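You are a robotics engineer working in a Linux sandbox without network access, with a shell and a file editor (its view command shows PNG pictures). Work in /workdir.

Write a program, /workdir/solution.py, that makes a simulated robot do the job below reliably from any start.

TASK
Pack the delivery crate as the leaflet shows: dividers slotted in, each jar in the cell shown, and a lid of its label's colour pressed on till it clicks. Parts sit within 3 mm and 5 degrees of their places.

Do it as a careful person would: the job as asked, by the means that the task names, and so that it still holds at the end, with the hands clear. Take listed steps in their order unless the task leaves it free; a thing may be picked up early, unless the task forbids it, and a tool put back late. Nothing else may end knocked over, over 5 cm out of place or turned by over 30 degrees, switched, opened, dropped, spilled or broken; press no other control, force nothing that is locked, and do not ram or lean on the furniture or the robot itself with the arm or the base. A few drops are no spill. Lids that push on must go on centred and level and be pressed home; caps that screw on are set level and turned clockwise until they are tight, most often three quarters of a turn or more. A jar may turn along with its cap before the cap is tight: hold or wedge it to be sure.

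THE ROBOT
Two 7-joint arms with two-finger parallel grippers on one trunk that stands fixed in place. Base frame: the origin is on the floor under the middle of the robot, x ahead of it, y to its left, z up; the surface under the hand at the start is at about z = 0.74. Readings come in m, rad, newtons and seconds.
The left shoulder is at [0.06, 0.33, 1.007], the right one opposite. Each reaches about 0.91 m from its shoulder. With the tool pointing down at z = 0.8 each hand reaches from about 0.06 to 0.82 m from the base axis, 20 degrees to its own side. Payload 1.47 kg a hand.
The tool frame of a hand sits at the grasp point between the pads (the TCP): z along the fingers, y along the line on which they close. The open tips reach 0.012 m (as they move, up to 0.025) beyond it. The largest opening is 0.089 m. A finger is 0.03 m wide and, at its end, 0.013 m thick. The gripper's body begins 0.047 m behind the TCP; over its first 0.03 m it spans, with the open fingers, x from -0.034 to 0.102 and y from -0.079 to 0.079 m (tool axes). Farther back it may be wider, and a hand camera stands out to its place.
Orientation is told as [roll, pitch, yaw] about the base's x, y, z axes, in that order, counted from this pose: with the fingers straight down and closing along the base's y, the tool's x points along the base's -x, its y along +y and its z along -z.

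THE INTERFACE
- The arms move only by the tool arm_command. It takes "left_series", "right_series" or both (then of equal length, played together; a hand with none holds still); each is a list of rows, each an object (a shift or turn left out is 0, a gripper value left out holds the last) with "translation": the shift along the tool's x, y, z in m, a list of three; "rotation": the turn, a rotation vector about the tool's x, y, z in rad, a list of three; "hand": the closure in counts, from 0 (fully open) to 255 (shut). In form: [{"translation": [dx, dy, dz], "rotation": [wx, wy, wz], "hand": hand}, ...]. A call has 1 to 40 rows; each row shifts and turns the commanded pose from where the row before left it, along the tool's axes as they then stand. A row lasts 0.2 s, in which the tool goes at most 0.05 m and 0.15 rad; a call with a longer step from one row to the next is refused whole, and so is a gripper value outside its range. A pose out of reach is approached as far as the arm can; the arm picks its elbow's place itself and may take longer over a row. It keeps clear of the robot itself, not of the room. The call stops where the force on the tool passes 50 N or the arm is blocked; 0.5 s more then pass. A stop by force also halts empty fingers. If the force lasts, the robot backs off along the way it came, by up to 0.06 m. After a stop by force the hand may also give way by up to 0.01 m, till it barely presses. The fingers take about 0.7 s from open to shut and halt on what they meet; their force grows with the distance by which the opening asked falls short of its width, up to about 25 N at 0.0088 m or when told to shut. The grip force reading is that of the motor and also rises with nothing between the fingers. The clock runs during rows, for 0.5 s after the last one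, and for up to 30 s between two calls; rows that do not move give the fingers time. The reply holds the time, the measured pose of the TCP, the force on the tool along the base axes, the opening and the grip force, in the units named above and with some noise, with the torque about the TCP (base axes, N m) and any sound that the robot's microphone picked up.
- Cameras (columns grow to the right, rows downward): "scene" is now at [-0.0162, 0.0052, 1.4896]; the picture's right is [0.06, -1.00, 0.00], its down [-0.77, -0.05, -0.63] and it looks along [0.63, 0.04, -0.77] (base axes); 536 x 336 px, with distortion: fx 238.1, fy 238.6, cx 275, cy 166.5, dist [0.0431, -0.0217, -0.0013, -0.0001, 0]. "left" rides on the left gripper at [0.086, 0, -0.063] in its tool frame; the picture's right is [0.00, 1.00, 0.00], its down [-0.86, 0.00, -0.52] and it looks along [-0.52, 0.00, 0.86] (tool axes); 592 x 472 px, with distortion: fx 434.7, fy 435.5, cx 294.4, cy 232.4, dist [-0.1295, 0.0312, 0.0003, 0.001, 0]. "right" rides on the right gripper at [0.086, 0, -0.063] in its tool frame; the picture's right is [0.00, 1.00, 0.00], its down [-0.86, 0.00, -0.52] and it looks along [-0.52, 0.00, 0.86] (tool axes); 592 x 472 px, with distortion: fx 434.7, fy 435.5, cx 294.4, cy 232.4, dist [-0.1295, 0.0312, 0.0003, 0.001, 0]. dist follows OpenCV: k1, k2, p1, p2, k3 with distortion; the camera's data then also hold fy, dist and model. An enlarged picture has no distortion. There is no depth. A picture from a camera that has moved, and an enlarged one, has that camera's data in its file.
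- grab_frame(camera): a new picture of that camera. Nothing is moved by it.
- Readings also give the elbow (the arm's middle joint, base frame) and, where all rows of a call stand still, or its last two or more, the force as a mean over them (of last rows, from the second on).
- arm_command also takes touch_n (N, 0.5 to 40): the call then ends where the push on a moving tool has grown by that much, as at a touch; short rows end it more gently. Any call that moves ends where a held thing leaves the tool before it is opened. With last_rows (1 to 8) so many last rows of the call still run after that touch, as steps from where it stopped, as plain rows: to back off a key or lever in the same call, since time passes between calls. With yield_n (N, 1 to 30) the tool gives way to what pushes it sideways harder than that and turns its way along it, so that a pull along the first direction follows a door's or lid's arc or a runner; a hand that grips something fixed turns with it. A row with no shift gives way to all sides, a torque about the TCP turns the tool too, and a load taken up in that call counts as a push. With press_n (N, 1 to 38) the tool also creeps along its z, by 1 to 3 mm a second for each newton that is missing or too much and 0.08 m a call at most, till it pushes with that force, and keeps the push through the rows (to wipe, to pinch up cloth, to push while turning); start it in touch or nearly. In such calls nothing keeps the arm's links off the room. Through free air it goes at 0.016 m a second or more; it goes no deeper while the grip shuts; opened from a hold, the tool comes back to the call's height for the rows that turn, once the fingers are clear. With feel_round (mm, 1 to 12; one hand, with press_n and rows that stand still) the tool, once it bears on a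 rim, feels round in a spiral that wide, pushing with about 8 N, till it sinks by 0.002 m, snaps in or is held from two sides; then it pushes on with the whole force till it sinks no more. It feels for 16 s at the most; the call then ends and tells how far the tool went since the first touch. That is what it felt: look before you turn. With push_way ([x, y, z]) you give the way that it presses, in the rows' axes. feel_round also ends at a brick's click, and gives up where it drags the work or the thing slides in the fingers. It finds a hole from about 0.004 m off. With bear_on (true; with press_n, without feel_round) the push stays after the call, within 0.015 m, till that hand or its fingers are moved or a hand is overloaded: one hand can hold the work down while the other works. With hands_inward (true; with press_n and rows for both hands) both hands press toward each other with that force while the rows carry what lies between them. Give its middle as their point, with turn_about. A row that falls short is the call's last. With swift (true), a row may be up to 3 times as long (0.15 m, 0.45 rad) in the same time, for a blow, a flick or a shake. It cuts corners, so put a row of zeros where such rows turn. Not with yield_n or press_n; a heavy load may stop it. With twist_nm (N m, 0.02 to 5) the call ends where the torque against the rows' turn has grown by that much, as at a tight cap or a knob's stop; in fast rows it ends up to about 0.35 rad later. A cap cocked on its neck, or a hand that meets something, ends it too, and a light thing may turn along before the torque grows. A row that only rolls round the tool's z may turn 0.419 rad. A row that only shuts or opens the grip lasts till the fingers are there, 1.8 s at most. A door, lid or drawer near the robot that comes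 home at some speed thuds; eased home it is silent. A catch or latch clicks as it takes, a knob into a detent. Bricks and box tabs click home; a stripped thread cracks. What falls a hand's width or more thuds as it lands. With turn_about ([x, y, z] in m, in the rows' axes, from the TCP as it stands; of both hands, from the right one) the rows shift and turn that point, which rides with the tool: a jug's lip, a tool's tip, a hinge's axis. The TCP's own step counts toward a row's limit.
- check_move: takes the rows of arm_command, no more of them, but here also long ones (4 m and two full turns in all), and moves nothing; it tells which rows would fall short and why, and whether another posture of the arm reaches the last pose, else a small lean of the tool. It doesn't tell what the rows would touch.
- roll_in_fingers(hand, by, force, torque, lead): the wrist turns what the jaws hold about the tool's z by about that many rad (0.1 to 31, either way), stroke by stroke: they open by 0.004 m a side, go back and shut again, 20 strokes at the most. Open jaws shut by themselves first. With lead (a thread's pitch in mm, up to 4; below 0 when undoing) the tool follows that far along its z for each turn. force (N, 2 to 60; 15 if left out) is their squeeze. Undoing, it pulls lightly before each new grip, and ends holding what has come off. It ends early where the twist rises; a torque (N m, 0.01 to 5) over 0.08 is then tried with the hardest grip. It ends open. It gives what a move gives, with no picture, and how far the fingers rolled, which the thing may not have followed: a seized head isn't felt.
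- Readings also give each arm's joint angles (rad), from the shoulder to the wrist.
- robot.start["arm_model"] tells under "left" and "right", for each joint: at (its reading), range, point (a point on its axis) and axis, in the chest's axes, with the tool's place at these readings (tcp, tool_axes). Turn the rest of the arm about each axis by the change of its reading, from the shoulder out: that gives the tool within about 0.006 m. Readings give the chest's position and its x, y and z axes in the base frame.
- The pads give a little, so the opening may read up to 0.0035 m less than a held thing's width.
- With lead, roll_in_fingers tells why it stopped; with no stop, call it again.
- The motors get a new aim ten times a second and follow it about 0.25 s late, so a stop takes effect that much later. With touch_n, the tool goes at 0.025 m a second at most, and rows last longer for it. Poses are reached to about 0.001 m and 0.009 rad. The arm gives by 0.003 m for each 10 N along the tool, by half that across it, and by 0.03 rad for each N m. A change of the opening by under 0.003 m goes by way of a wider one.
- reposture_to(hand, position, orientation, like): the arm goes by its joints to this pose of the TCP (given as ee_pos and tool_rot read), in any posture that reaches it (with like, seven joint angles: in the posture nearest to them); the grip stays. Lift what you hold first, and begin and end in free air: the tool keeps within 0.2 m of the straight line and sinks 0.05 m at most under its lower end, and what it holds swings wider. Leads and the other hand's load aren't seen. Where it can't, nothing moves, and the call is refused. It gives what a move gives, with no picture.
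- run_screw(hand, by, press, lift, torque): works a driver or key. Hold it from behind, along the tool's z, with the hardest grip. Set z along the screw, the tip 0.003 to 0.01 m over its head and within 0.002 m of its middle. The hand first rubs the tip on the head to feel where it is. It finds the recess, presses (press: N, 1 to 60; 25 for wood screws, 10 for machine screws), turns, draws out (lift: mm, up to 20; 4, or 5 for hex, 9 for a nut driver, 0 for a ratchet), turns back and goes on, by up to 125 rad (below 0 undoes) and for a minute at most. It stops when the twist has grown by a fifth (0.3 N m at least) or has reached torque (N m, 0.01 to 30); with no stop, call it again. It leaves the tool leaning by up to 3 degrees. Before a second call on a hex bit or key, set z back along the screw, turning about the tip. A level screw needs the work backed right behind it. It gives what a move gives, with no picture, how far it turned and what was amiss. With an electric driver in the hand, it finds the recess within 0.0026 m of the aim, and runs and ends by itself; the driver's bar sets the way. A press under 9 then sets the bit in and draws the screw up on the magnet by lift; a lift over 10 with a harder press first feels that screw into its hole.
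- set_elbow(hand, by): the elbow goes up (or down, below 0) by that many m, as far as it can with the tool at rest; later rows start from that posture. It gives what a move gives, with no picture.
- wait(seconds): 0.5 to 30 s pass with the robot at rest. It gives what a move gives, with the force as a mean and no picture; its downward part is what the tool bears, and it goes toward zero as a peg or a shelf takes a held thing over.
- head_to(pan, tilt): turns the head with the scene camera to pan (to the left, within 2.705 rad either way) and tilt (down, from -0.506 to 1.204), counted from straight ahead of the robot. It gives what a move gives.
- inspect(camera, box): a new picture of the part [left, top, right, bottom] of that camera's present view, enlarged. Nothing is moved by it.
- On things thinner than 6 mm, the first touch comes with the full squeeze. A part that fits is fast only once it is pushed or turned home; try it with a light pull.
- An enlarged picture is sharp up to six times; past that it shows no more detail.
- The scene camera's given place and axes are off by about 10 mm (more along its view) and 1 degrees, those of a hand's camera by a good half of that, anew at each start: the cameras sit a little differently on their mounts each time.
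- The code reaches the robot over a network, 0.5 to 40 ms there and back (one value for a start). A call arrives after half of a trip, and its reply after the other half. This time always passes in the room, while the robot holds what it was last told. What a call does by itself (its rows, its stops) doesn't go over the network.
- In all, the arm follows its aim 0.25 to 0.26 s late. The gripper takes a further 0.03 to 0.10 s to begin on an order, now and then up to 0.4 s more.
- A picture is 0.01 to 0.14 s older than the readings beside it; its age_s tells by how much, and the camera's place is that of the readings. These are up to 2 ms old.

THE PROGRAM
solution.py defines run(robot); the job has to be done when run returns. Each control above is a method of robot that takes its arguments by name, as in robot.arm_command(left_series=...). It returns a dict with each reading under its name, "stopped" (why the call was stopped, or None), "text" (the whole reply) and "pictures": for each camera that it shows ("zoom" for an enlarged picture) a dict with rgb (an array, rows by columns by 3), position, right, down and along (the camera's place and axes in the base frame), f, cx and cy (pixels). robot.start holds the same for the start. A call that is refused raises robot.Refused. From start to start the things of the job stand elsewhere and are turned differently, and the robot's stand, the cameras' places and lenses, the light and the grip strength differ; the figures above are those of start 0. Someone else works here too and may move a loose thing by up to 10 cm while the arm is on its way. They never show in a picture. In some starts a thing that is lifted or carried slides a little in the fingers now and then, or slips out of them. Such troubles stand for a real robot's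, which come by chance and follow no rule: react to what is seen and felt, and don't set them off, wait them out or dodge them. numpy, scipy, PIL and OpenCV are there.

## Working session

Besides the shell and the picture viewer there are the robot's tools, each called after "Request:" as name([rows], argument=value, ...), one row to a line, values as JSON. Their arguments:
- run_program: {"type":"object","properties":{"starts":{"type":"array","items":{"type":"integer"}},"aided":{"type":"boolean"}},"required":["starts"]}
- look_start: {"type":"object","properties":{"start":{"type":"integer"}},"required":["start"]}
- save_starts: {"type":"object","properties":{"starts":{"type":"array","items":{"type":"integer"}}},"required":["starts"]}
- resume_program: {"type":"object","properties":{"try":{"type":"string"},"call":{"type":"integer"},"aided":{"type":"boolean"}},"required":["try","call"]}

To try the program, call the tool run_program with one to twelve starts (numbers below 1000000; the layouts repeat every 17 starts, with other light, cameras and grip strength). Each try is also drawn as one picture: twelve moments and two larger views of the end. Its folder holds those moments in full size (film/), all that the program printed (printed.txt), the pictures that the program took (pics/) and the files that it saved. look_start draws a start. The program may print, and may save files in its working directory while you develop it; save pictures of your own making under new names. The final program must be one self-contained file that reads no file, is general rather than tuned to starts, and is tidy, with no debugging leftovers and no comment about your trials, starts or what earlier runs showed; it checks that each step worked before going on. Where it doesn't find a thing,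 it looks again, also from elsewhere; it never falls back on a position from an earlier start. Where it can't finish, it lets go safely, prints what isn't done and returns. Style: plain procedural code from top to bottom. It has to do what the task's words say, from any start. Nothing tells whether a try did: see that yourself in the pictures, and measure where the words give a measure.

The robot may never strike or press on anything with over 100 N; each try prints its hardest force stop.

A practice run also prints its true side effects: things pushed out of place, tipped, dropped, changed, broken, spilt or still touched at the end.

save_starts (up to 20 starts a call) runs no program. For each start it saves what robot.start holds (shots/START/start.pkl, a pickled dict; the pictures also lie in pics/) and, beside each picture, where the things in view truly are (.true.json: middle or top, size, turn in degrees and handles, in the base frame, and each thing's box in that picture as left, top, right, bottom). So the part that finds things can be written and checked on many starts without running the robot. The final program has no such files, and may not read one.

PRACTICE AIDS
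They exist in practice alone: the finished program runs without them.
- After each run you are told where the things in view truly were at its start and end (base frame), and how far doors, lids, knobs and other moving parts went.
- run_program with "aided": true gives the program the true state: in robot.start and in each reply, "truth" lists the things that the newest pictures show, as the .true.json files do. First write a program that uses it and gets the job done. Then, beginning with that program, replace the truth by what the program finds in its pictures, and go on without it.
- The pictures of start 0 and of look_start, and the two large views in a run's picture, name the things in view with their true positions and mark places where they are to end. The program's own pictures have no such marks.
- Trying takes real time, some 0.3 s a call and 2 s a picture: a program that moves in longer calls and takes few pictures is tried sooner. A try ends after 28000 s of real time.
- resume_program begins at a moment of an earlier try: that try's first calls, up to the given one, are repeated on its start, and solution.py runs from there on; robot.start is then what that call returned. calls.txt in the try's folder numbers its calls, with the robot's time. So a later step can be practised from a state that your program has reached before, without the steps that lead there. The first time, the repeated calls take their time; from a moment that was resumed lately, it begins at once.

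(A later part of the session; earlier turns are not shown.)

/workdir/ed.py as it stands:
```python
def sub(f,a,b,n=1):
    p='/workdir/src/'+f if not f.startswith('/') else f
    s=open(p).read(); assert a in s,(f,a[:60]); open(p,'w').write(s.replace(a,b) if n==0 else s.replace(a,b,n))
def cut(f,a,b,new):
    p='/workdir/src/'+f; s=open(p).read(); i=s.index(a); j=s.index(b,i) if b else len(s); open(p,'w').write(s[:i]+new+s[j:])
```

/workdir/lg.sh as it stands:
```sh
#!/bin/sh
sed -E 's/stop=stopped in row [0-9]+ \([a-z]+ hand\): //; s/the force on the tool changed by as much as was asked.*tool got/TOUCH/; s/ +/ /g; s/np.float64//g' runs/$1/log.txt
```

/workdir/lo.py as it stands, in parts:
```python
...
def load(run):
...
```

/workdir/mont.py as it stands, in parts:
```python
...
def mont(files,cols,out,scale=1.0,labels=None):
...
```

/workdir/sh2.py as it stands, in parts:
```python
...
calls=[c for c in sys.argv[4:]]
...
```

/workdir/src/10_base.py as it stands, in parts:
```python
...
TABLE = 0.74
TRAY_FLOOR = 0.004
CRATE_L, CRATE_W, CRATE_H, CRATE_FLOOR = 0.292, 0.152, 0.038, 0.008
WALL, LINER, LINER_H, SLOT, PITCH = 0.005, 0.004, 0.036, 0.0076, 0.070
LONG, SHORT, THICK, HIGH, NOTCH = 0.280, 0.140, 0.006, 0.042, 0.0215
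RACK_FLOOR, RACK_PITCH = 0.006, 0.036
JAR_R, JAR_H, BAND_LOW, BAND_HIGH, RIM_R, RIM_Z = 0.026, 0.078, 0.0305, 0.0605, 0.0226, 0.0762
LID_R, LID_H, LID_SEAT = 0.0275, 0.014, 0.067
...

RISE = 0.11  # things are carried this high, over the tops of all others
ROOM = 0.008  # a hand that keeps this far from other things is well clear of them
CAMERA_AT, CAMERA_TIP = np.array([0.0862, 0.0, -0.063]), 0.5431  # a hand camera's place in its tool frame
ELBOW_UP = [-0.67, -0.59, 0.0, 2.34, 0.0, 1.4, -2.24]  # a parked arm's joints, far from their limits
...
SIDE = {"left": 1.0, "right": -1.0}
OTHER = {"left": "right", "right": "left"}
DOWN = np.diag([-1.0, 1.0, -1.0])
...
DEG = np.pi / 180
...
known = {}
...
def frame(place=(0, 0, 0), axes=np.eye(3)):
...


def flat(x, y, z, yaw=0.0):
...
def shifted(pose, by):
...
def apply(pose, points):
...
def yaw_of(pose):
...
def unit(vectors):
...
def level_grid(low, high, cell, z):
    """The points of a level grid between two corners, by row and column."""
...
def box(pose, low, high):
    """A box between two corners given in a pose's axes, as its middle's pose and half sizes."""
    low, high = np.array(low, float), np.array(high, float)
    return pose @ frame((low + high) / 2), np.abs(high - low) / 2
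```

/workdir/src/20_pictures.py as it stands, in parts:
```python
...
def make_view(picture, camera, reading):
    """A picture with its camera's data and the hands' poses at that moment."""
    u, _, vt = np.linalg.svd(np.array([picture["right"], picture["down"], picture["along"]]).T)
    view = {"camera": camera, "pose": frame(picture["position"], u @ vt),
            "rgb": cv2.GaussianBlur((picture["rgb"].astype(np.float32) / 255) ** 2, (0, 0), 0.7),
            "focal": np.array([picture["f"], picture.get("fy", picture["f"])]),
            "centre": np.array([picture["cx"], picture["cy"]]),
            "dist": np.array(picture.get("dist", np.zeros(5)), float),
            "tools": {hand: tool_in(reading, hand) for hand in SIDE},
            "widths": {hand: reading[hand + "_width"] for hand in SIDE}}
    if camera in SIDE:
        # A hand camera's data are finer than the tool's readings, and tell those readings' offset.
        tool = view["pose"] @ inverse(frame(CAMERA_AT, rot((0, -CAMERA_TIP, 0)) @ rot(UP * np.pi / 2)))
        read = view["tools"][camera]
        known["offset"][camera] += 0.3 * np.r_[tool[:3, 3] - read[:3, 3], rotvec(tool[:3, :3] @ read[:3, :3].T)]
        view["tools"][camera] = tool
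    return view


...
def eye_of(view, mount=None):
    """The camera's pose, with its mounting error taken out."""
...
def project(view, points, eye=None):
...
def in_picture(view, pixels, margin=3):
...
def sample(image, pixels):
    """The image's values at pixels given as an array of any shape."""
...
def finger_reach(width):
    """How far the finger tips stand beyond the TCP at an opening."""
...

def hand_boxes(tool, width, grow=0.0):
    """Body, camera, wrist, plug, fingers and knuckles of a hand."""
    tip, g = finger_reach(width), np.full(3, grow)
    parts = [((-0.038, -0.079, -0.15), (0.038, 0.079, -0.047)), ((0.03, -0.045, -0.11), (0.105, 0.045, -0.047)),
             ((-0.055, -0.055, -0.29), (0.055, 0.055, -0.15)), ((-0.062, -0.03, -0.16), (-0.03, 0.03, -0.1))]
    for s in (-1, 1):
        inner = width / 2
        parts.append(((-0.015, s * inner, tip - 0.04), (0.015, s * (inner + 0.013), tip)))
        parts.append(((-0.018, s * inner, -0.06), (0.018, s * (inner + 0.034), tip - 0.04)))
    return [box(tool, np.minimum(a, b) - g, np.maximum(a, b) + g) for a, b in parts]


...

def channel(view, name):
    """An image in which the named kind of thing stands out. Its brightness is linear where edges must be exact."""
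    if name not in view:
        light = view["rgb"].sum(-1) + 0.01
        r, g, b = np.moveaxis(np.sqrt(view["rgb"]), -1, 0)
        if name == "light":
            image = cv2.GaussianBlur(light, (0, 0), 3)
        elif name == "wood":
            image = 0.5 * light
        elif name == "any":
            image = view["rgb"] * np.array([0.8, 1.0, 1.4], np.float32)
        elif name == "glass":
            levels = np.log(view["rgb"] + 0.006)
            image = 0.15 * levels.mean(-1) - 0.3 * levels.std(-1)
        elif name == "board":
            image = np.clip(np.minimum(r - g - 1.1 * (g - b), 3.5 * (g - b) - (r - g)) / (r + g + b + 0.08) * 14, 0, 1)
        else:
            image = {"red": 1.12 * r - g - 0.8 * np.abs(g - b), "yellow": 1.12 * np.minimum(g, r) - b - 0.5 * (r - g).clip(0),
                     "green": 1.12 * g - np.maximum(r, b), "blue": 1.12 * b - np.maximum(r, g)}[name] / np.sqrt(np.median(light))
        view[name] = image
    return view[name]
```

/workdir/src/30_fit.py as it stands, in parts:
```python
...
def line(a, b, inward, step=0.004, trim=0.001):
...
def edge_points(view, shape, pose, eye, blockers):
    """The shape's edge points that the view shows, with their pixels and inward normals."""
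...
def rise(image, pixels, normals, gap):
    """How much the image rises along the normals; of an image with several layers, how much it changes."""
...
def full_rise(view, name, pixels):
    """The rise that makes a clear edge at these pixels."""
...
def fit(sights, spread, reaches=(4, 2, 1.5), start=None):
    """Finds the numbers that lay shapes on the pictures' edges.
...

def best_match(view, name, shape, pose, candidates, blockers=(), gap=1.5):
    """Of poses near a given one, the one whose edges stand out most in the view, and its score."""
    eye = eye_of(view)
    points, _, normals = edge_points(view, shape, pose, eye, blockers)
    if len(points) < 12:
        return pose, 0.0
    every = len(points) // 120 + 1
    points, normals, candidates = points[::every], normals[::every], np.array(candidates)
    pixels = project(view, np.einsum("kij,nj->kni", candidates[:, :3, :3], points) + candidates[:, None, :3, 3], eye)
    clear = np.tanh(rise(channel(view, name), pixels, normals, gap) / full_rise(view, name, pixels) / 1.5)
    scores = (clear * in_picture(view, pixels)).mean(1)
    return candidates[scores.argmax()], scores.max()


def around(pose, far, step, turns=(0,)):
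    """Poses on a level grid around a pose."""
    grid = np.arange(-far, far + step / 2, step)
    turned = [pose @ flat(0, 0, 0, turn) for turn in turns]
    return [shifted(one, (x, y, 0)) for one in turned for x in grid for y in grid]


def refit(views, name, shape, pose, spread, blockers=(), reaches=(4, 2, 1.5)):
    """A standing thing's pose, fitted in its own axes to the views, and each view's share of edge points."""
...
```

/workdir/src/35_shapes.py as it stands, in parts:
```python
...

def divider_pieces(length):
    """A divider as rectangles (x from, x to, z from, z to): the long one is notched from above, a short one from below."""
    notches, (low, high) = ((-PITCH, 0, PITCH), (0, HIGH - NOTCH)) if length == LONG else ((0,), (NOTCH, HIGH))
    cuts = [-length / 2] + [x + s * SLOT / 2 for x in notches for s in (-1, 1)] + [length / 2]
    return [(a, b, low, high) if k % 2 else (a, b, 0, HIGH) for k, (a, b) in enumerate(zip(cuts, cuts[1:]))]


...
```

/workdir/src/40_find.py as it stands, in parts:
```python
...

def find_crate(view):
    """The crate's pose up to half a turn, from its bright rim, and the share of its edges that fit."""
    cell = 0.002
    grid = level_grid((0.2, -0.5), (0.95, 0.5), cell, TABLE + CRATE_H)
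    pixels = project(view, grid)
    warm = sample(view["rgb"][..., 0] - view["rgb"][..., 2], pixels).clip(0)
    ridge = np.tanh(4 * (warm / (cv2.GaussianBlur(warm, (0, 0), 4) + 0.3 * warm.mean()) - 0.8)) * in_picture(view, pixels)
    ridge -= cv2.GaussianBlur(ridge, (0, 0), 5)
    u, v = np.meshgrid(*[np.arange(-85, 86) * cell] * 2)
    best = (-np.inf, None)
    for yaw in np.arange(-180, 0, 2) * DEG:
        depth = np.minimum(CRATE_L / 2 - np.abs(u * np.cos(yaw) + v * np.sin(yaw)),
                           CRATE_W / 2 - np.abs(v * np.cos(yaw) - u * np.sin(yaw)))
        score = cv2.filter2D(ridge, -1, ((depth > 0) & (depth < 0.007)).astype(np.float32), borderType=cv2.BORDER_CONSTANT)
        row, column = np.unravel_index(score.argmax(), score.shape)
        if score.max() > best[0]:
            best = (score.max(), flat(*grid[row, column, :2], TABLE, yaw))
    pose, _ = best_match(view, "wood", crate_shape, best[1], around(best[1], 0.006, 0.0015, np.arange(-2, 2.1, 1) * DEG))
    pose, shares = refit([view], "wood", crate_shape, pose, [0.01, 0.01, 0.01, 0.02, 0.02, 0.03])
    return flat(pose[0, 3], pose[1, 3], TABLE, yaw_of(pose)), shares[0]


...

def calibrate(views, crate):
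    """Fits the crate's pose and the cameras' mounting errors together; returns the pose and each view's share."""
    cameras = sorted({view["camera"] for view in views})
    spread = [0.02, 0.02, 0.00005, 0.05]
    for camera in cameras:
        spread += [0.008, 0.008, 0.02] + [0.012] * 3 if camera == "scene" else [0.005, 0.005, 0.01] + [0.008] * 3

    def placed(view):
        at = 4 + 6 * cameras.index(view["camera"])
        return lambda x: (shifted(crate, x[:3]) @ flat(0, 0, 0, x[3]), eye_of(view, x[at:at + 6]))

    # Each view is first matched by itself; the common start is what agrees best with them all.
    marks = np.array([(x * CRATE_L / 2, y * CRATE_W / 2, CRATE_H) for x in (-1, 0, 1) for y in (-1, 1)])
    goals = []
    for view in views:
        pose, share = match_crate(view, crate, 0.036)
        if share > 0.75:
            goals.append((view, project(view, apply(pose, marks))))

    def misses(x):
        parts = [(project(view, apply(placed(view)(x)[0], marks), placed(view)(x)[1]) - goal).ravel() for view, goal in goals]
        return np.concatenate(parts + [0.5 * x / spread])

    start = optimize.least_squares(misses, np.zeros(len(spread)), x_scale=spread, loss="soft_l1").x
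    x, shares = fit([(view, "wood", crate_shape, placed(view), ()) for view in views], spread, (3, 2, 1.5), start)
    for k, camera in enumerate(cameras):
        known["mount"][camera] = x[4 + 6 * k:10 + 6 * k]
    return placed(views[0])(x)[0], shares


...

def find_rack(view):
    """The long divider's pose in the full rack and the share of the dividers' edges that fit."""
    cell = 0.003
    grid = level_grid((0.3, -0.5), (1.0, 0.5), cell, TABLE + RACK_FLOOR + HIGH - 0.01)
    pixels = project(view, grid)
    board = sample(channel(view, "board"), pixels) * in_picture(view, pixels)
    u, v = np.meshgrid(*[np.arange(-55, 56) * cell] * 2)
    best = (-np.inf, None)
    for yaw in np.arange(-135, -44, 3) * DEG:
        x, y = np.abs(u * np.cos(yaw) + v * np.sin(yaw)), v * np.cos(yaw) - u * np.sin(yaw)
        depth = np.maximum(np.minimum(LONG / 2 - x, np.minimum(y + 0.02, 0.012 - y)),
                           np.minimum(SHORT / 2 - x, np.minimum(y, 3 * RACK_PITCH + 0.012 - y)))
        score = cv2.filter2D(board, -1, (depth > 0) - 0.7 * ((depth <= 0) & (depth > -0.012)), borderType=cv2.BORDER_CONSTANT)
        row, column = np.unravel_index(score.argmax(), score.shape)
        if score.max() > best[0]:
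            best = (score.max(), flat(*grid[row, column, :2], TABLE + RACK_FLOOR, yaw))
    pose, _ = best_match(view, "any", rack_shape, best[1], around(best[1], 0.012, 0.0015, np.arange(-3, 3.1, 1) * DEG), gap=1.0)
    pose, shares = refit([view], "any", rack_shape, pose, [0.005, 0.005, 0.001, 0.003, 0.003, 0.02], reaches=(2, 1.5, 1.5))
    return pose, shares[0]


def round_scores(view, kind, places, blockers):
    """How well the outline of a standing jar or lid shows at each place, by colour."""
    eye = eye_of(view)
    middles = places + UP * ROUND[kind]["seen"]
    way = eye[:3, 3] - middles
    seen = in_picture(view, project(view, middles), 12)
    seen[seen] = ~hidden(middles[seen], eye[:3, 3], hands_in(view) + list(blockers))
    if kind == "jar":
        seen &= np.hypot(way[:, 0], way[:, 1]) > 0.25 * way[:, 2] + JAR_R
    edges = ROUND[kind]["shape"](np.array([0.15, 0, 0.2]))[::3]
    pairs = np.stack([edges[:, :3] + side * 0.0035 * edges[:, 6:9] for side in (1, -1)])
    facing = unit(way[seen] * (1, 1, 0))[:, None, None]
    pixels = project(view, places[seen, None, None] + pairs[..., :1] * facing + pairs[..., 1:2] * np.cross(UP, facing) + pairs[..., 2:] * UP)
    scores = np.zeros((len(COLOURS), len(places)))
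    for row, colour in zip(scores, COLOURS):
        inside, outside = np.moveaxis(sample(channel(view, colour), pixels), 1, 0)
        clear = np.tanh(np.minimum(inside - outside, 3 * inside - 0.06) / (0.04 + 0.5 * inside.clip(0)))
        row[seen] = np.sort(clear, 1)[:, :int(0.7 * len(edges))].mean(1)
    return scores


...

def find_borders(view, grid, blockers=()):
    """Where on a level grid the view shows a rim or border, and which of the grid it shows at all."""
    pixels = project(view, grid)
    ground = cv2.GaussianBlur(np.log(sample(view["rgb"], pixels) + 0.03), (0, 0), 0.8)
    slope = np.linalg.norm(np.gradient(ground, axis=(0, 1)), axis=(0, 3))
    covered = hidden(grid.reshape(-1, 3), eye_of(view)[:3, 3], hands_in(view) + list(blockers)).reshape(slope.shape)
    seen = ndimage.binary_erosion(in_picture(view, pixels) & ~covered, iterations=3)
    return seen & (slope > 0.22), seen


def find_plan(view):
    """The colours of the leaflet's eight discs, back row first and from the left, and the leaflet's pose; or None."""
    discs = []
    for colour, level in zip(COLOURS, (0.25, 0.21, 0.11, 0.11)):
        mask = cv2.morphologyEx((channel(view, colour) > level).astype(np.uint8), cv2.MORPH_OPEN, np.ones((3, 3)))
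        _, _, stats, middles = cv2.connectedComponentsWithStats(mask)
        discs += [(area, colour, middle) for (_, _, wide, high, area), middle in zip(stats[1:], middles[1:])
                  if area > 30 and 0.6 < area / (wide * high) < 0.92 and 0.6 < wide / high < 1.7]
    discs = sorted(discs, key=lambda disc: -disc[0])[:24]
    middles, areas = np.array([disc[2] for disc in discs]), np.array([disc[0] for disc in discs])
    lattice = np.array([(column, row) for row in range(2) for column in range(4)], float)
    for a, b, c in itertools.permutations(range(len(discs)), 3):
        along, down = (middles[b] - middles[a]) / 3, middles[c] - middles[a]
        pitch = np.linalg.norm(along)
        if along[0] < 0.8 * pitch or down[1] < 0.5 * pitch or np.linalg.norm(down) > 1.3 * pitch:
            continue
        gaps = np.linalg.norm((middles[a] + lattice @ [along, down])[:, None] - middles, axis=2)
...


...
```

View /workdir/tmp/b.png

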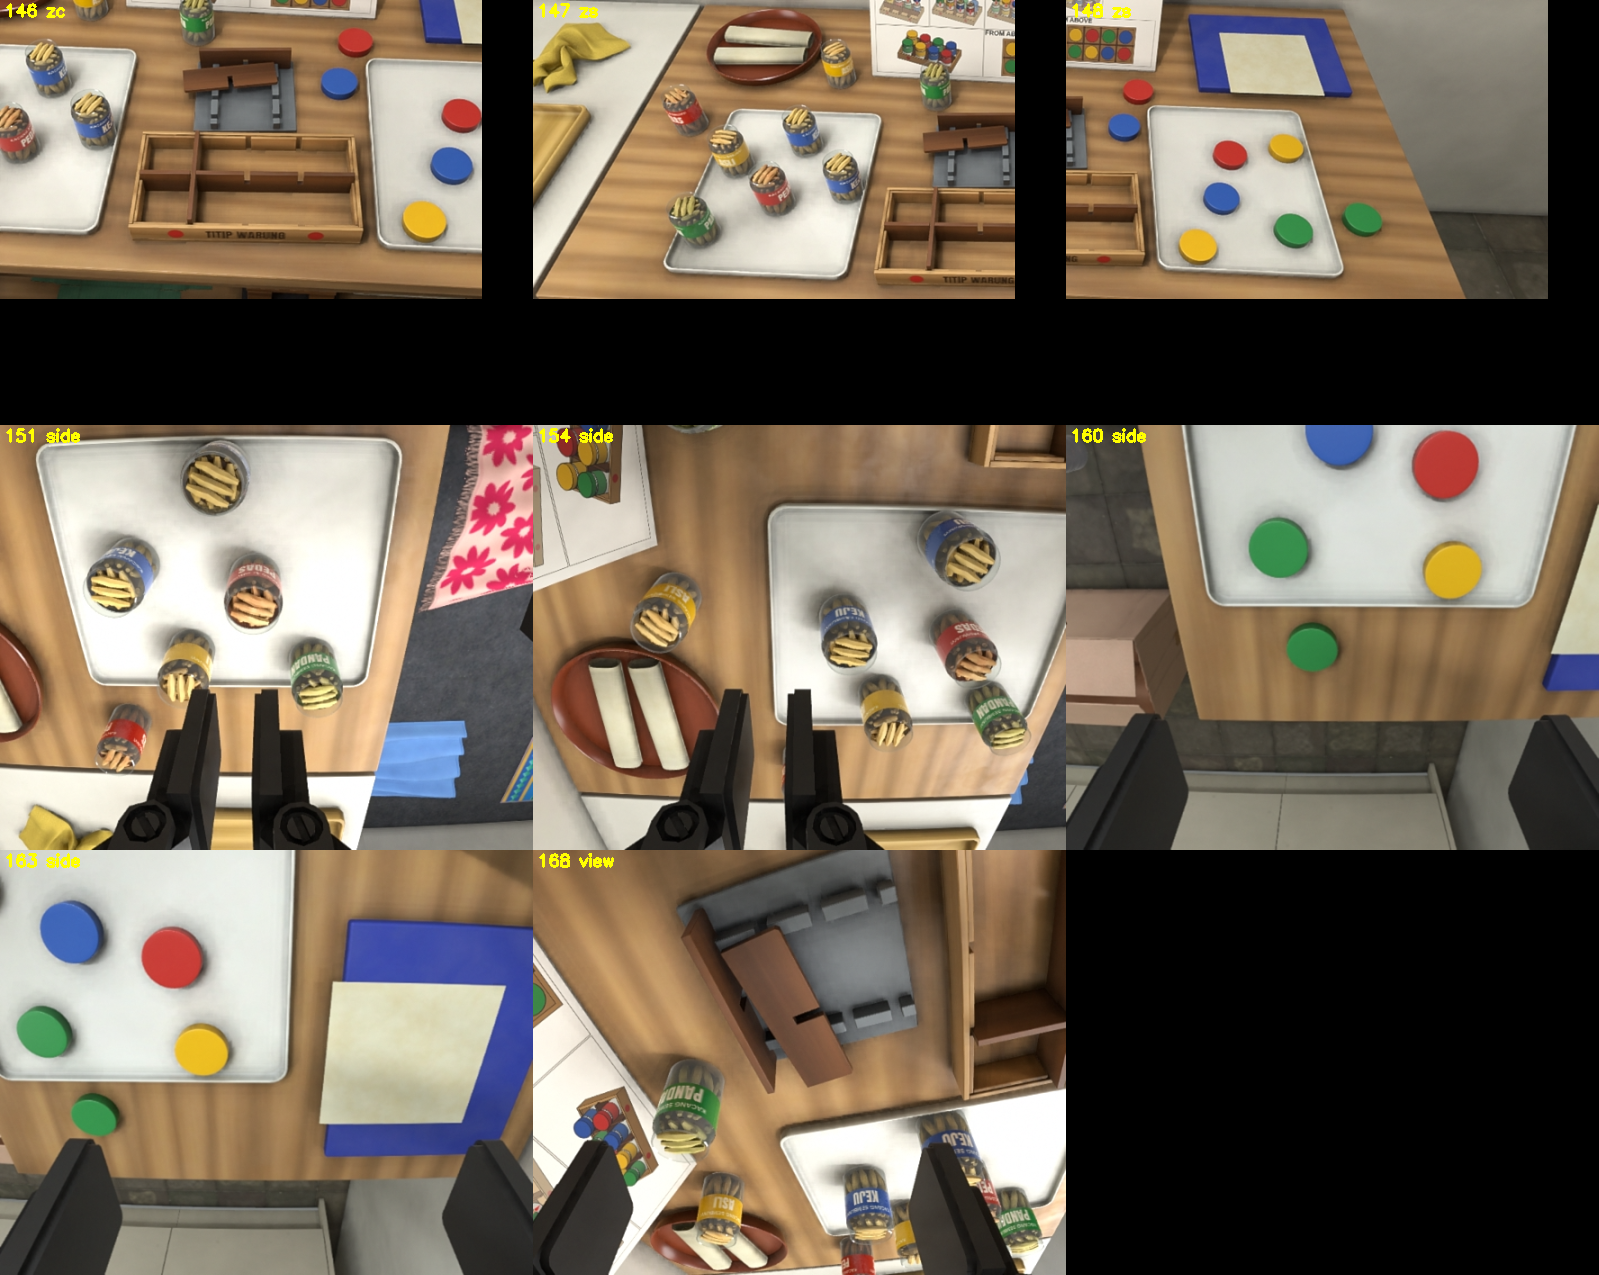

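View /workdir/tmp/a.png

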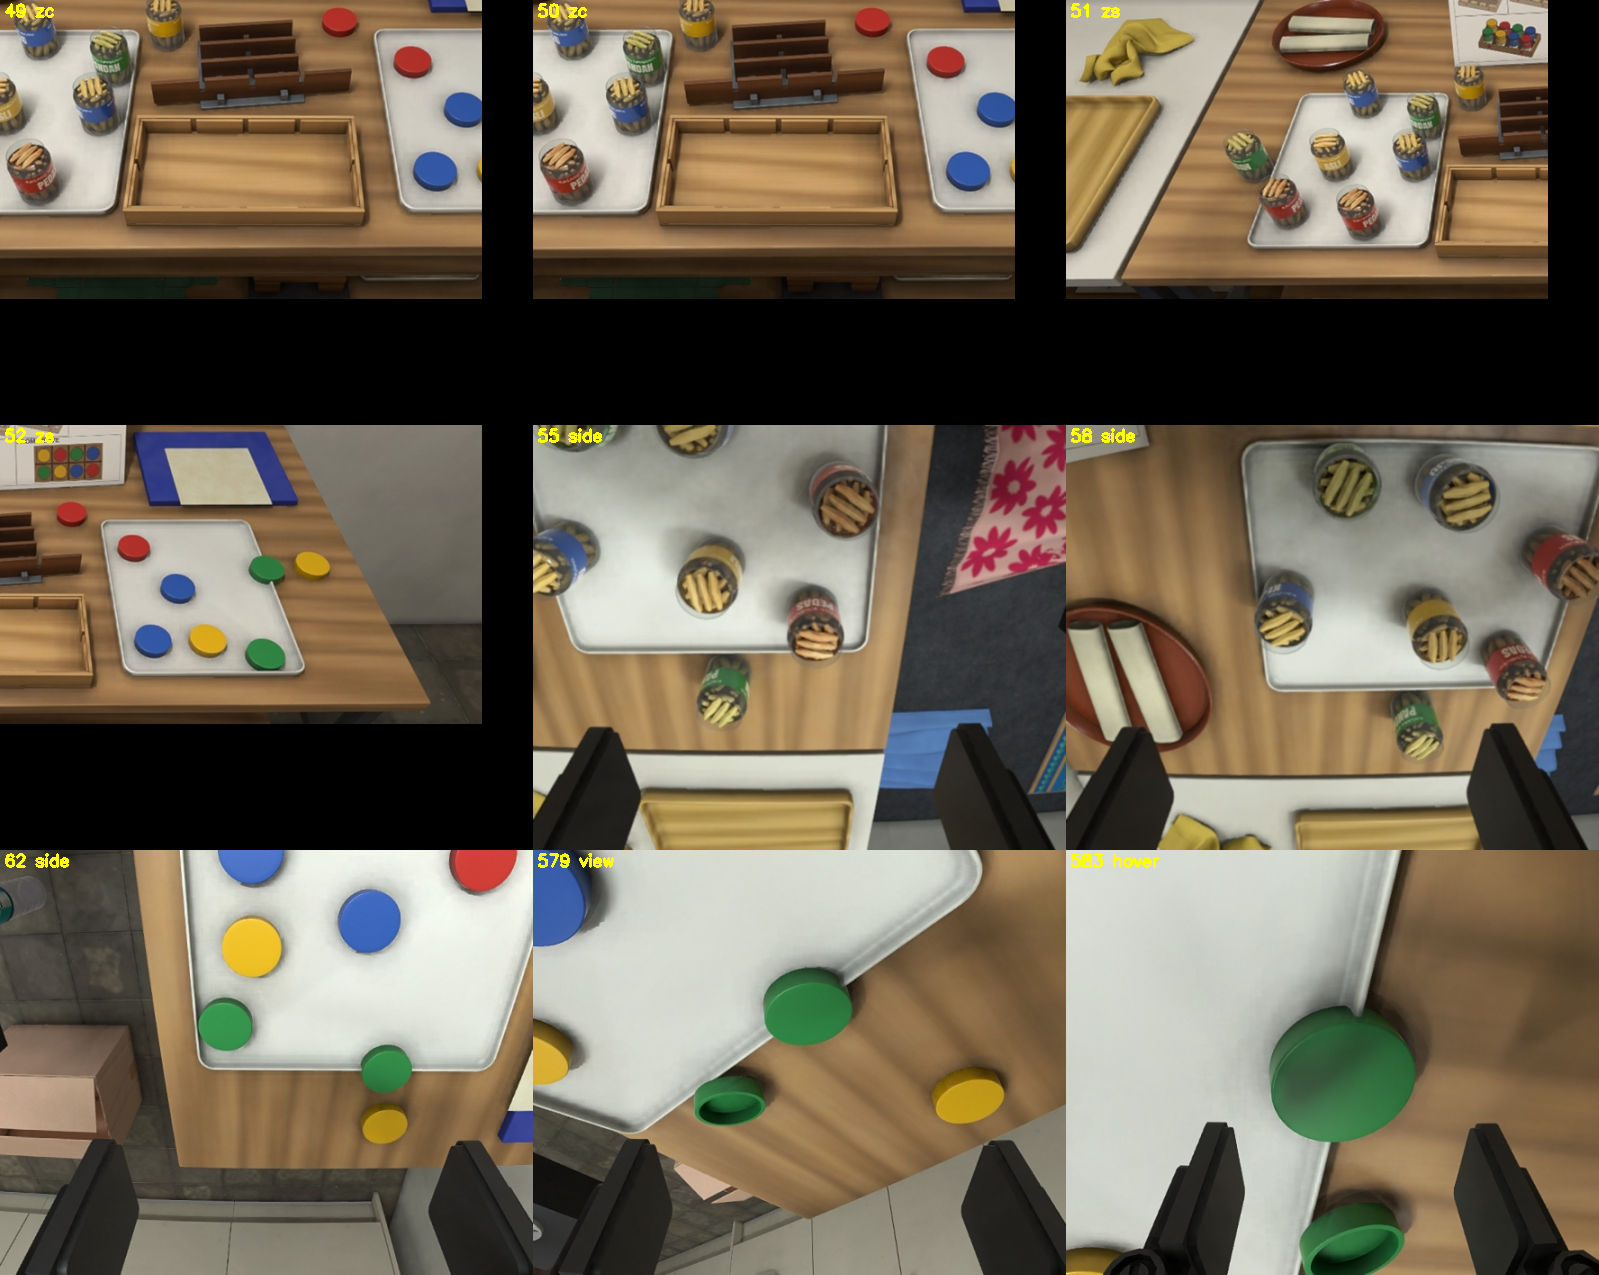

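```bash
cd /workdir
cat > t32.py <<'E'
from lo import *
S=pickle.load(open('runs/014_start39/shots.pkl','rb'))
ims=[]
def rect(c,z,lo,hi,cell=.0005):
    s=[s for s in S if s[6]==c][0]; known.update(pickle.loads(s[4])); v=make_view(*s[:3])
    g=level_grid(lo,hi,cell,z); im=sample(s[0]['rgb'].astype(np.float32),project(v,g)).astype(np.uint8)[...,::-1].copy()
    for x in np.arange(np.ceil(lo[0]*50)/50,hi[0],.02):
        u=int(round((x-lo[0])/cell)); cv2.line(im,(u,0),(u,8),(255,0,255)); cv2.putText(im,'%d'%round(x*1e3),(u-12,20),0,.35,(255,255,0))
    for y in np.arange(np.ceil(lo[1]*50)/50,hi[1],.02):
        u=int(round((y-lo[1])/cell)); cv2.line(im,(0,u),(8,u),(255,0,255)); cv2.putText(im,'%d'%round(y*1e3),(10,u+4),0,.35,(255,255,0))
    ims.append(im)
rect(168,.746,(.54,-.06),(.76,.16)); rect(168,.760,(.54,-.06),(.76,.16)); rect(151,.754,(.38,.19),(.77,.52))
mont(ims[:2],2,'tmp/b.png',1.6); mont(ims[2:],1,'tmp/a.png',1.3)
E
python3 t32.py
```

```text
(no output)
```

View /workdir/tmp/b.png

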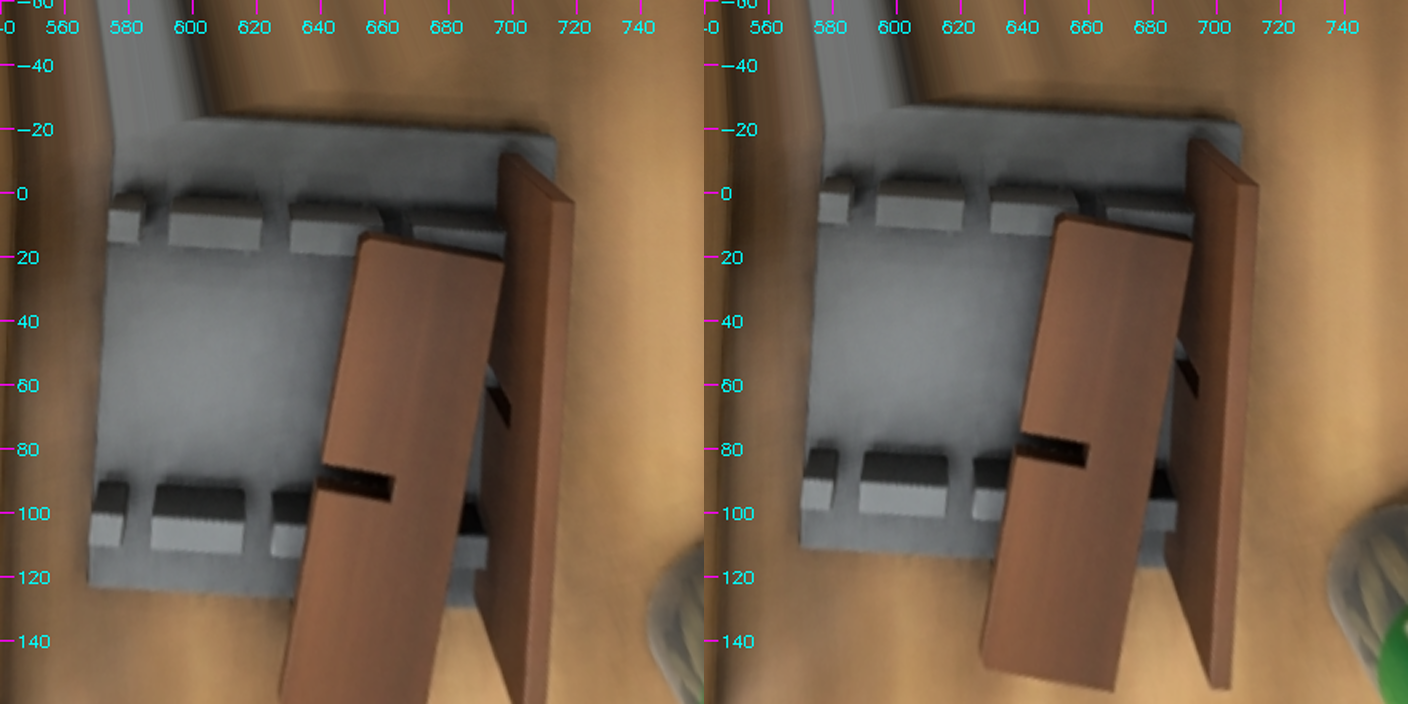

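View /workdir/tmp/a.png

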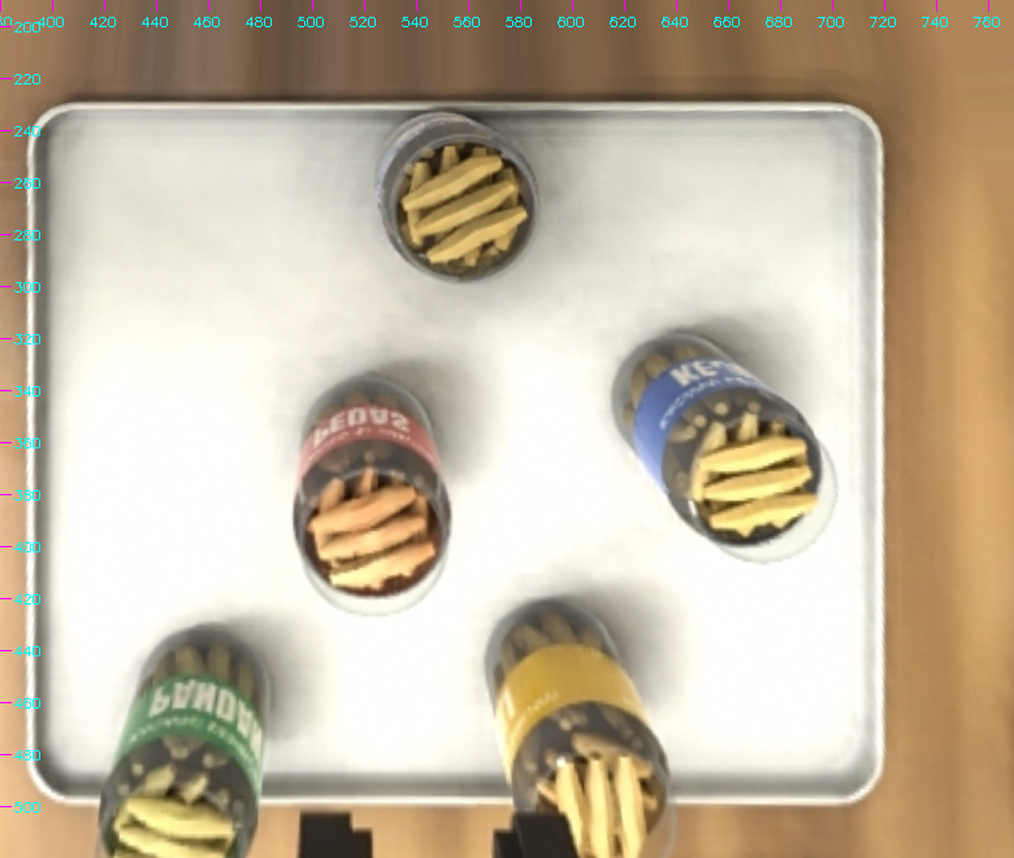

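```bash
cd /workdir && cp -r src tmp/src_ctx4a && python3 - <<'E'
from ed import *
# ---- base
sub('10_base.py',"TRAY_FLOOR = 0.004\n","TRAY_L, TRAY_W, TRAY_H, TRAY_FLOOR = 0.33, 0.27, 0.014, 0.004\n")
sub('10_base.py',"RACK_FLOOR, RACK_PITCH = 0.006, 0.036\n","RACK_FLOOR, RACK_PITCH, RAIL_ASIDE, RAIL_H = 0.006, 0.036, 0.045, 0.014\n")
sub('10_base.py',"RISE = 0.11  # things are carried this high, over the tops of all others\n","RISE = 0.11  # at this height over the table a thing is clear of the tops of all others\n")
sub('10_base.py','''    return pose @ frame((low + high) / 2), np.abs(high - low) / 2
''','''    return pose @ frame((low + high) / 2), np.abs(high - low) / 2


def beam(a, b, half):
    """A square box from one point to another."""
    along = unit(b - a)
    aside = unit(np.cross(along, (0.01, 0.02, 1)))
    return frame((a + b) / 2, np.c_[along, aside, np.cross(along, aside)]), np.array([np.linalg.norm(b - a) / 2 + half, half, half])


def points_in(boxes, step):
    """Points that fill the boxes to their corners."""
    grids = [np.meshgrid(*[np.linspace(-h, h, int(2 * h / step) + 2) for h in half]) for _, half in boxes]
    return np.vstack([apply(pose, np.reshape(grid, (3, -1)).T) for (pose, _), grid in zip(boxes, grids)])
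''')
# ---- pictures
sub('20_pictures.py','''            "widths": {hand: reading[hand + "_width"] for hand in SIDE}}''','''            "widths": {hand: reading[hand + "_width"] for hand in SIDE},
            "elbows": {hand: np.array(reading[hand + "_elbow"]) for hand in SIDE}}''')
sub('10_base.py','''OTHER = {''','''SHOULDER = {hand: np.array([0.06, side * 0.33, 1.007]) for hand, side in SIDE.items()}
OTHER = {''')
cut('20_pictures.py','def hand_boxes','def channel','''def hand_boxes(tool, width, grow=0.0, shut=None):
    """Body, camera, wrist, plug, fingers and knuckles of a hand, with the room that they sweep in shutting to a width."""
    shut = width if shut is None else shut
    tip, g = finger_reach(shut), np.full(3, grow)
    parts = [((-0.038, -0.079, -0.15), (0.038, 0.079, -0.047)), ((0.03, -0.045, -0.11), (0.105, 0.045, -0.047)),
             ((-0.055, -0.055, -0.29), (0.055, 0.055, -0.15)), ((-0.062, -0.03, -0.16), (-0.03, 0.03, -0.1))]
    for s in (-1, 1):
        parts.append(((-0.015, s * shut / 2, tip - 0.04), (0.015, s * (width / 2 + 0.013), tip)))
        parts.append(((-0.018, s * shut / 2, -0.06), (0.018, s * (width / 2 + 0.034), tip - 0.04)))
    return [box(tool, np.minimum(a, b) - g, np.maximum(a, b) + g) for a, b in parts]


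def hands_in(view):
    """The boxes of the hands and arms that may cover something in a view."""
    boxes = []
    for hand in SIDE:
        tool, elbow = view["tools"][hand], view["elbows"][hand]
        parts = hand_boxes(tool, view["widths"][hand], 0.0015)
        arm = [beam(SHOULDER[hand], elbow, 0.07), beam(elbow, apply(tool, (0, 0, -0.27)), 0.06)]
        boxes += parts[4:] if hand == view["camera"] else parts + arm
    return boxes


''')
# ---- fit
cut('30_fit.py','def best_match','def around','''def match_scores(views, name, shape, pose, candidates, blockers=(), gap=1.5):
    """For poses near a given one, how much the shape's edges stand out in the views, from 0 to 1."""
    candidates, total, count = np.array(candidates), 0, 0
    for view in views:
        eye = eye_of(view)
        points, _, normals = edge_points(view, shape, pose, eye, blockers)
        every = len(points) // 120 + 1
        points, normals = points[::every], normals[::every]
        pixels = project(view, np.einsum("kij,nj->kni", candidates[:, :3, :3], points) + candidates[:, None, :3, 3], eye)
        clear = np.tanh(rise(channel(view, name), pixels, normals, gap) / full_rise(view, name, pixels) / 1.5)
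        total, count = total + (clear * in_picture(view, pixels)).sum(1), count + len(points)
    return total / max(count, 12)


def best_match(views, name, shape, pose, candidates, blockers=(), gap=1.5):
    """Of a pose and others near it, the one whose edges stand out most in the views."""
    candidates = [pose] + list(candidates)
    return candidates[match_scores(views, name, shape, pose, candidates, blockers, gap).argmax()]


''')
# ---- shapes
sub('35_shapes.py','def divider_pieces','''def tray_shape(_):
    """The straight parts of the rim's outer edge."""
    a, b, corner = TRAY_L / 2, TRAY_W / 2, 0.02
    return np.vstack([edge for s in (-1, 1) for edge in (
        line((-a, s * b, TRAY_H), (a, s * b, TRAY_H), (0, -s, 0), trim=corner),
        line((s * a, -b, TRAY_H), (s * a, b, TRAY_H), (-s, 0, 0), trim=corner))])


def rack_boxes(pose):
    """The rack's plate and its two rails, from the pose of the long divider in it."""
    near, far = -0.015, 3 * RACK_PITCH + 0.015
    rails = [box(pose, (s * RAIL_ASIDE - 0.005, near, 0), (s * RAIL_ASIDE + 0.005, far, RAIL_H)) for s in (-1, 1)]
    return rails + [box(pose, (-0.075, near, -RACK_FLOOR), (0.075, far, 0))]


def divider_pieces''')
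# ---- find
cut('40_find.py','def find_crate','def calibrate','''def best_overlay(image, grid, yaws, pattern, z):
    """The level pose at which a pattern, a function of a thing's own x and y, agrees best with an image of a grid."""
    u, v = np.meshgrid(*[np.arange(-0.22, 0.2201, 0.004)] * 2)
    best = (-np.inf, None)
    for yaw in yaws * DEG:
        kernel = pattern(u * np.cos(yaw) + v * np.sin(yaw), v * np.cos(yaw) - u * np.sin(yaw)).astype(np.float32)
        score = cv2.filter2D(image, -1, kernel, borderType=cv2.BORDER_CONSTANT)
        row, column = np.unravel_index(score.argmax(), score.shape)
        if score.max() > best[0]:
            best = (score.max(), flat(*grid[row, column, :2], z, yaw))
    return best[1]


def find_crate(view):
    """The crate's pose up to half a turn, from its bright rim, and the share of its edges that fit."""
    def rim(x, y):
        return np.abs(np.minimum(CRATE_L / 2 - np.abs(x), CRATE_W / 2 - np.abs(y)) - 0.0035) < 0.0035

    grid = level_grid((0.2, -0.5), (0.95, 0.5), 0.002, TABLE + CRATE_H)
    pixels = project(view, grid)
    warm = sample(view["rgb"][..., 0] - view["rgb"][..., 2], pixels).clip(0)
    ridge = np.tanh(4 * (warm / (cv2.GaussianBlur(warm, (0, 0), 4) + 0.3 * warm.mean()) - 0.8)) * in_picture(view, pixels)
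    pose = best_overlay(ridge - cv2.GaussianBlur(ridge, (0, 0), 5), grid, np.arange(-180, 0, 2), rim, TABLE)
    pose = best_match([view], "wood", crate_shape, pose, around(pose, 0.006, 0.0015, np.arange(-2, 2.1, 1) * DEG))
    pose, shares = refit([view], "wood", crate_shape, pose, [0.01, 0.01, 0.01, 0.02, 0.02, 0.03])
    return flat(pose[0, 3], pose[1, 3], TABLE, yaw_of(pose)), shares[0]


def find_tray(view, hand):
    """The pose of the pale tray on a hand's side, and the share of its edges that fit."""
    def border(x, y):
        depth = np.minimum(TRAY_L / 2 - np.abs(x), TRAY_W / 2 - np.abs(y))
        return np.sign(depth) * (np.abs(depth) < 0.015)

    grid = level_grid((0.2, min(0, SIDE[hand] * 0.7)), (0.95, max(0, SIDE[hand] * 0.7)), 0.003, TABLE + TRAY_H)
    pixels = project(view, grid)
    red, _, blue = np.moveaxis(sample(view["rgb"], pixels), -1, 0)
    pale = np.tanh(blue / np.percentile(blue, 80)) * np.clip(blue / (red + 0.01), 0, 0.7) * in_picture(view, pixels)
    pose = best_overlay(pale, grid, np.arange(-30, 31, 1.5), border, TABLE)
    pose, shares = refit([view], "glass", tray_shape, pose, ON_TABLE, reaches=(6, 4, 2, 1.5))
    return pose, shares[0]


def match_crate(view, crate, far):
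    """The crate's pose as one uncalibrated view shows it, and the share of its edges that fit."""
    rough = best_match([view], "wood", crate_shape, crate, around(crate, far, 0.003, np.arange(-3, 3.1, 1.5) * DEG), gap=2.5)
    sight, tries = unit(view["pose"][:3, 3] - rough[:3, 3]), []
    for nearer in np.linspace(-1, 1, 9) * (0.052 if view["camera"] == "scene" else 0.024):
        pose = shifted(rough, nearer * sight)
        pose = best_match([view], "wood", crate_shape, pose, around(pose, 0.008, 0.001, (-0.7 * DEG, 0, 0.7 * DEG)), gap=1.2)
        pose, shares = refit([view], "wood", crate_shape, pose, [0.005, 0.005, 0.005, 0.012, 0.012, 0.02], reaches=(4, 3, 2, 1.5))
        tries.append((pose, shares[0]))
    return max(tries, key=lambda one: one[1])


''')
sub('40_find.py','''    u, v = np.meshgrid(*[np.arange(-0.22, 0.2201, 0.004)] * 2)
''','''    cell = grid[0, 1, 0] - grid[0, 0, 0]
    u, v = np.meshgrid(*[np.arange(-85, 86) * cell] * 2)
''')
cut('40_find.py','def find_rack','def round_scores','''def find_rack(view):
    """The long divider's pose in the full rack and the share of the dividers' edges that fit."""
    def outline(x, y):
        depth = np.maximum(np.minimum(LONG / 2 - np.abs(x), np.minimum(y + 0.02, 0.012 - y)),
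                           np.minimum(SHORT / 2 - np.abs(x), np.minimum(y, 3 * RACK_PITCH + 0.012 - y)))
        return (depth > 0) - 0.7 * ((depth <= 0) & (depth > -0.012))

    grid = level_grid((0.3, -0.5), (1.0, 0.5), 0.003, TABLE + RACK_FLOOR + HIGH - 0.01)
    pixels = project(view, grid)
    board = sample(channel(view, "board"), pixels) * in_picture(view, pixels)
    pose = best_overlay(board, grid, np.arange(-135, -44, 3), outline, TABLE + RACK_FLOOR)
    pose = best_match([view], "any", rack_shape, pose, around(pose, 0.012, 0.0015, np.arange(-3, 3.1, 1) * DEG), gap=1.0)
    pose, shares = refit([view], "any", rack_shape, pose, [0.005, 0.005, 0.001, 0.003, 0.003, 0.02], reaches=(2, 1.5, 1.5))
    return pose, shares[0]


''')
cut('40_find.py','def find_borders','def find_plan','')
sub('10_base.py','''CAMERA_AT, CAMERA_TIP''','''ON_TABLE = [0.003, 0.003, 1e-5, 1e-5, 1e-5, 0.02]  # how freely a fit may shift and turn a thing that stands on the table
CAMERA_AT, CAMERA_TIP''')
E
grep -n "best_match" src/*.py | grep -v "best_match(\[" 
```

```text
src/30_fit.py:105:def best_match(views, name, shape, pose, candidates, blockers=(), gap=1.5):
src/60_track.py:70:        pose, _ = best_match(views[0], name, shape, pose, around(pose, search, search / 12), blockers, 2.5)
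src/60_track.py:93:        start, _ = best_match(views[-1], name, shape, pose, slid, blockers, 2.0)
src/60_track.py:118:        thing["pose"], _ = best_match(view, "any", shape, pose, free or [pose], solids(pose, thing), 1.0)
```

```bash
cd /workdir && ./lg.sh 014_start39 | awk '($1>600 && $1<720)' | cut -c1-150; for r in runs/014_* runs/013_*; do python3 - $r <<'E'
import pickle,sys,numpy as np
S=pickle.load(open(sys.argv[1]+'/shots.pkl','rb'))
print(sys.argv[1])
last=None
for s in S:
    if not s[5]: continue
    for t in s[5]:
        if t['name']=='delivery crate':
            c=np.array(t['centre'])
            if last is not None and np.linalg.norm(c-last)>.0025: print('  crate moved',s[6],s[3],last,c,t['yaw'])
            last=c
E
done
```

```text
 604.1 #309 crate [0.25 0.08 0.04] [0.87 0.93]
 604.1 #309 thing jar [-0.45 0.44 0.02 -0. 0. -0. ] [0.84 0.67] z 748.0
 604.1 #309 PLACED jar blue [ 0.12 0.08 0.1 -0. -0. ] 0.2 0.0
 611.1 #313 thing jar [-2.04 -2.48 1.33 -0. -0. 0. ] [0.97] z 743.3
 611.1 #313 grasp jar green left [456.96 461.52 813.43] lean 0 yaw 135
 618.1 #317 thing jar [ 0.42 -0.46 1.19 -0. -0. 0. ] [0.97] z 744.5
 625.2 #321 shut [ 0.03 0.17 -0.09] False stop=None F=[-0.1, 0.23, 0.2] T=[0.01, 0.01, -0.01] w=52.1 g=28 
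 631.6 #325 held [-0.17 0.41 -2.07 -0.07 0.13 0. ] [1. 0.9]
 631.6 #325 crate [-0.38 -0.01 -0.02] [0.92 0.92]
 635.9 #329 crate [ 0.07 -0.25 -0. ] [0.91 0.91]
 643.1 #333 down [ 0.84 -0.19 0.43 0.23 -0.09 -0.01] False True ol got F=[0.4, 0.2, -0.2] T=[-0.04, 0.0, -0.01] w=51.0 g=26 
 651.0 #340 crate [ 0.09 0.16 -0.02] [0.9 0.91]
 651.0 #340 thing jar [ 10.17 -10.6 0. 0. 0. -0. ] [0.57 0.23] z 748.0
 651.0 #340 PLACED jar green [10.88 10.75 0.08 -0. -0. ] 15.3 0.0
 651.0 #340 grasp jar green right [514.13 -4.17 818.1 ] lean 0 yaw -133
 665.7 #345 thing jar [-8.02 7.01 0. -0. -0. -0. ] [0.28] z 748.0
 665.7 #345 TROUBLE the jar is not where it was None thud
 671.2 #348 crate [0.05 0.19 0.01] [0.9]
 671.2 #348 thing short divider [ 0.84 0.19 0.01 -0.01 0.05 0.1 ] [0.79] z 746.0
 692.7 #364 found jar red 0.76 [684. 560.] 0
 692.7 #364 found jar red 0.71 [522. 365.] 1
 692.7 #364 found jar yellow 0.66 [819. 323.] 0
 692.7 #364 found jar yellow 0.62 [594. 452.] 1
 692.7 #364 found jar green 0.53 [768. 137.] 1
 692.7 #364 found jar yellow 0.53 [ 699. -106.] 2
 692.7 #364 found jar blue 0.43 [549. 260.] 1
 692.7 #364 found jar green 0.40 [ 561. -244.] 2
 692.7 #364 found jar green 0.38 [ 510. -430.] 2
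 692.7 #364 found lid blue 0.99 [666. -88.] 0
 692.7 #364 found lid green 0.96 [ 492. -451.] 0
 692.7 #364 found lid red 0.92 [ 612. -265.] 0
 692.7 #364 found lid blue 0.90 [ 525. -241.] 1
 692.7 #364 found lid yellow 0.89 [ 633. -364.] 0
 692.7 #364 found lid red 0.88 [ 762. -115.] 1
 692.7 #364 found lid yellow 0.87 [ 432. -193.] 1
 692.7 #364 found lid green 0.82 [ 468. -343.] 1
 692.7 #364 found lid blue 0.63 [ 795. -490.] 2
 692.7 #364 found lid blue 0.55 [ 843. -490.] 2
 692.7 #364 found lid blue 0.52 [ 792. -262.] 2
 692.7 #364 found lid green 0.45 [ 696. -376.] 2
 692.7 #364 found lid yellow 0.41 [867. 554.] 2
 692.7 #364 found lid green 0.41 [696. 473.] 2
 692.7 #364 found lid green 0.39 [531. 698.] 2
 692.7 #364 found lid blue 0.38 [ 972. -349.] 2
 692.7 #364 found lid blue 0.38 [ 972. -427.] 2
 692.7 #364 found lid yellow 0.37 [939. 560.] 2
 715.8 #369 crate [-0.39 -0.18 0.1 ] [0.77 0.9 ]
 715.8 #369 thing jar [-11.04 10.39 0.01 0. 0. 0. ] [0.47 0.31] z 748.0
 715.8 #369 PLACED jar green [ 0.09 0.1 0.09 -0. -0. ] 0.2 0.0
runs/014_start34
  crate moved 373 zc [ 0.499 -0.06   0.759] [ 0.499 -0.057  0.759] -91.0
runs/014_start35
runs/014_start36
runs/014_start38
runs/014_start39
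runs/014_start48
  crate moved 535 zc [0.5   0.016 0.759] [0.5   0.022 0.759] 89.0
runs/013_start18
runs/013_start20
runs/013_start31
```

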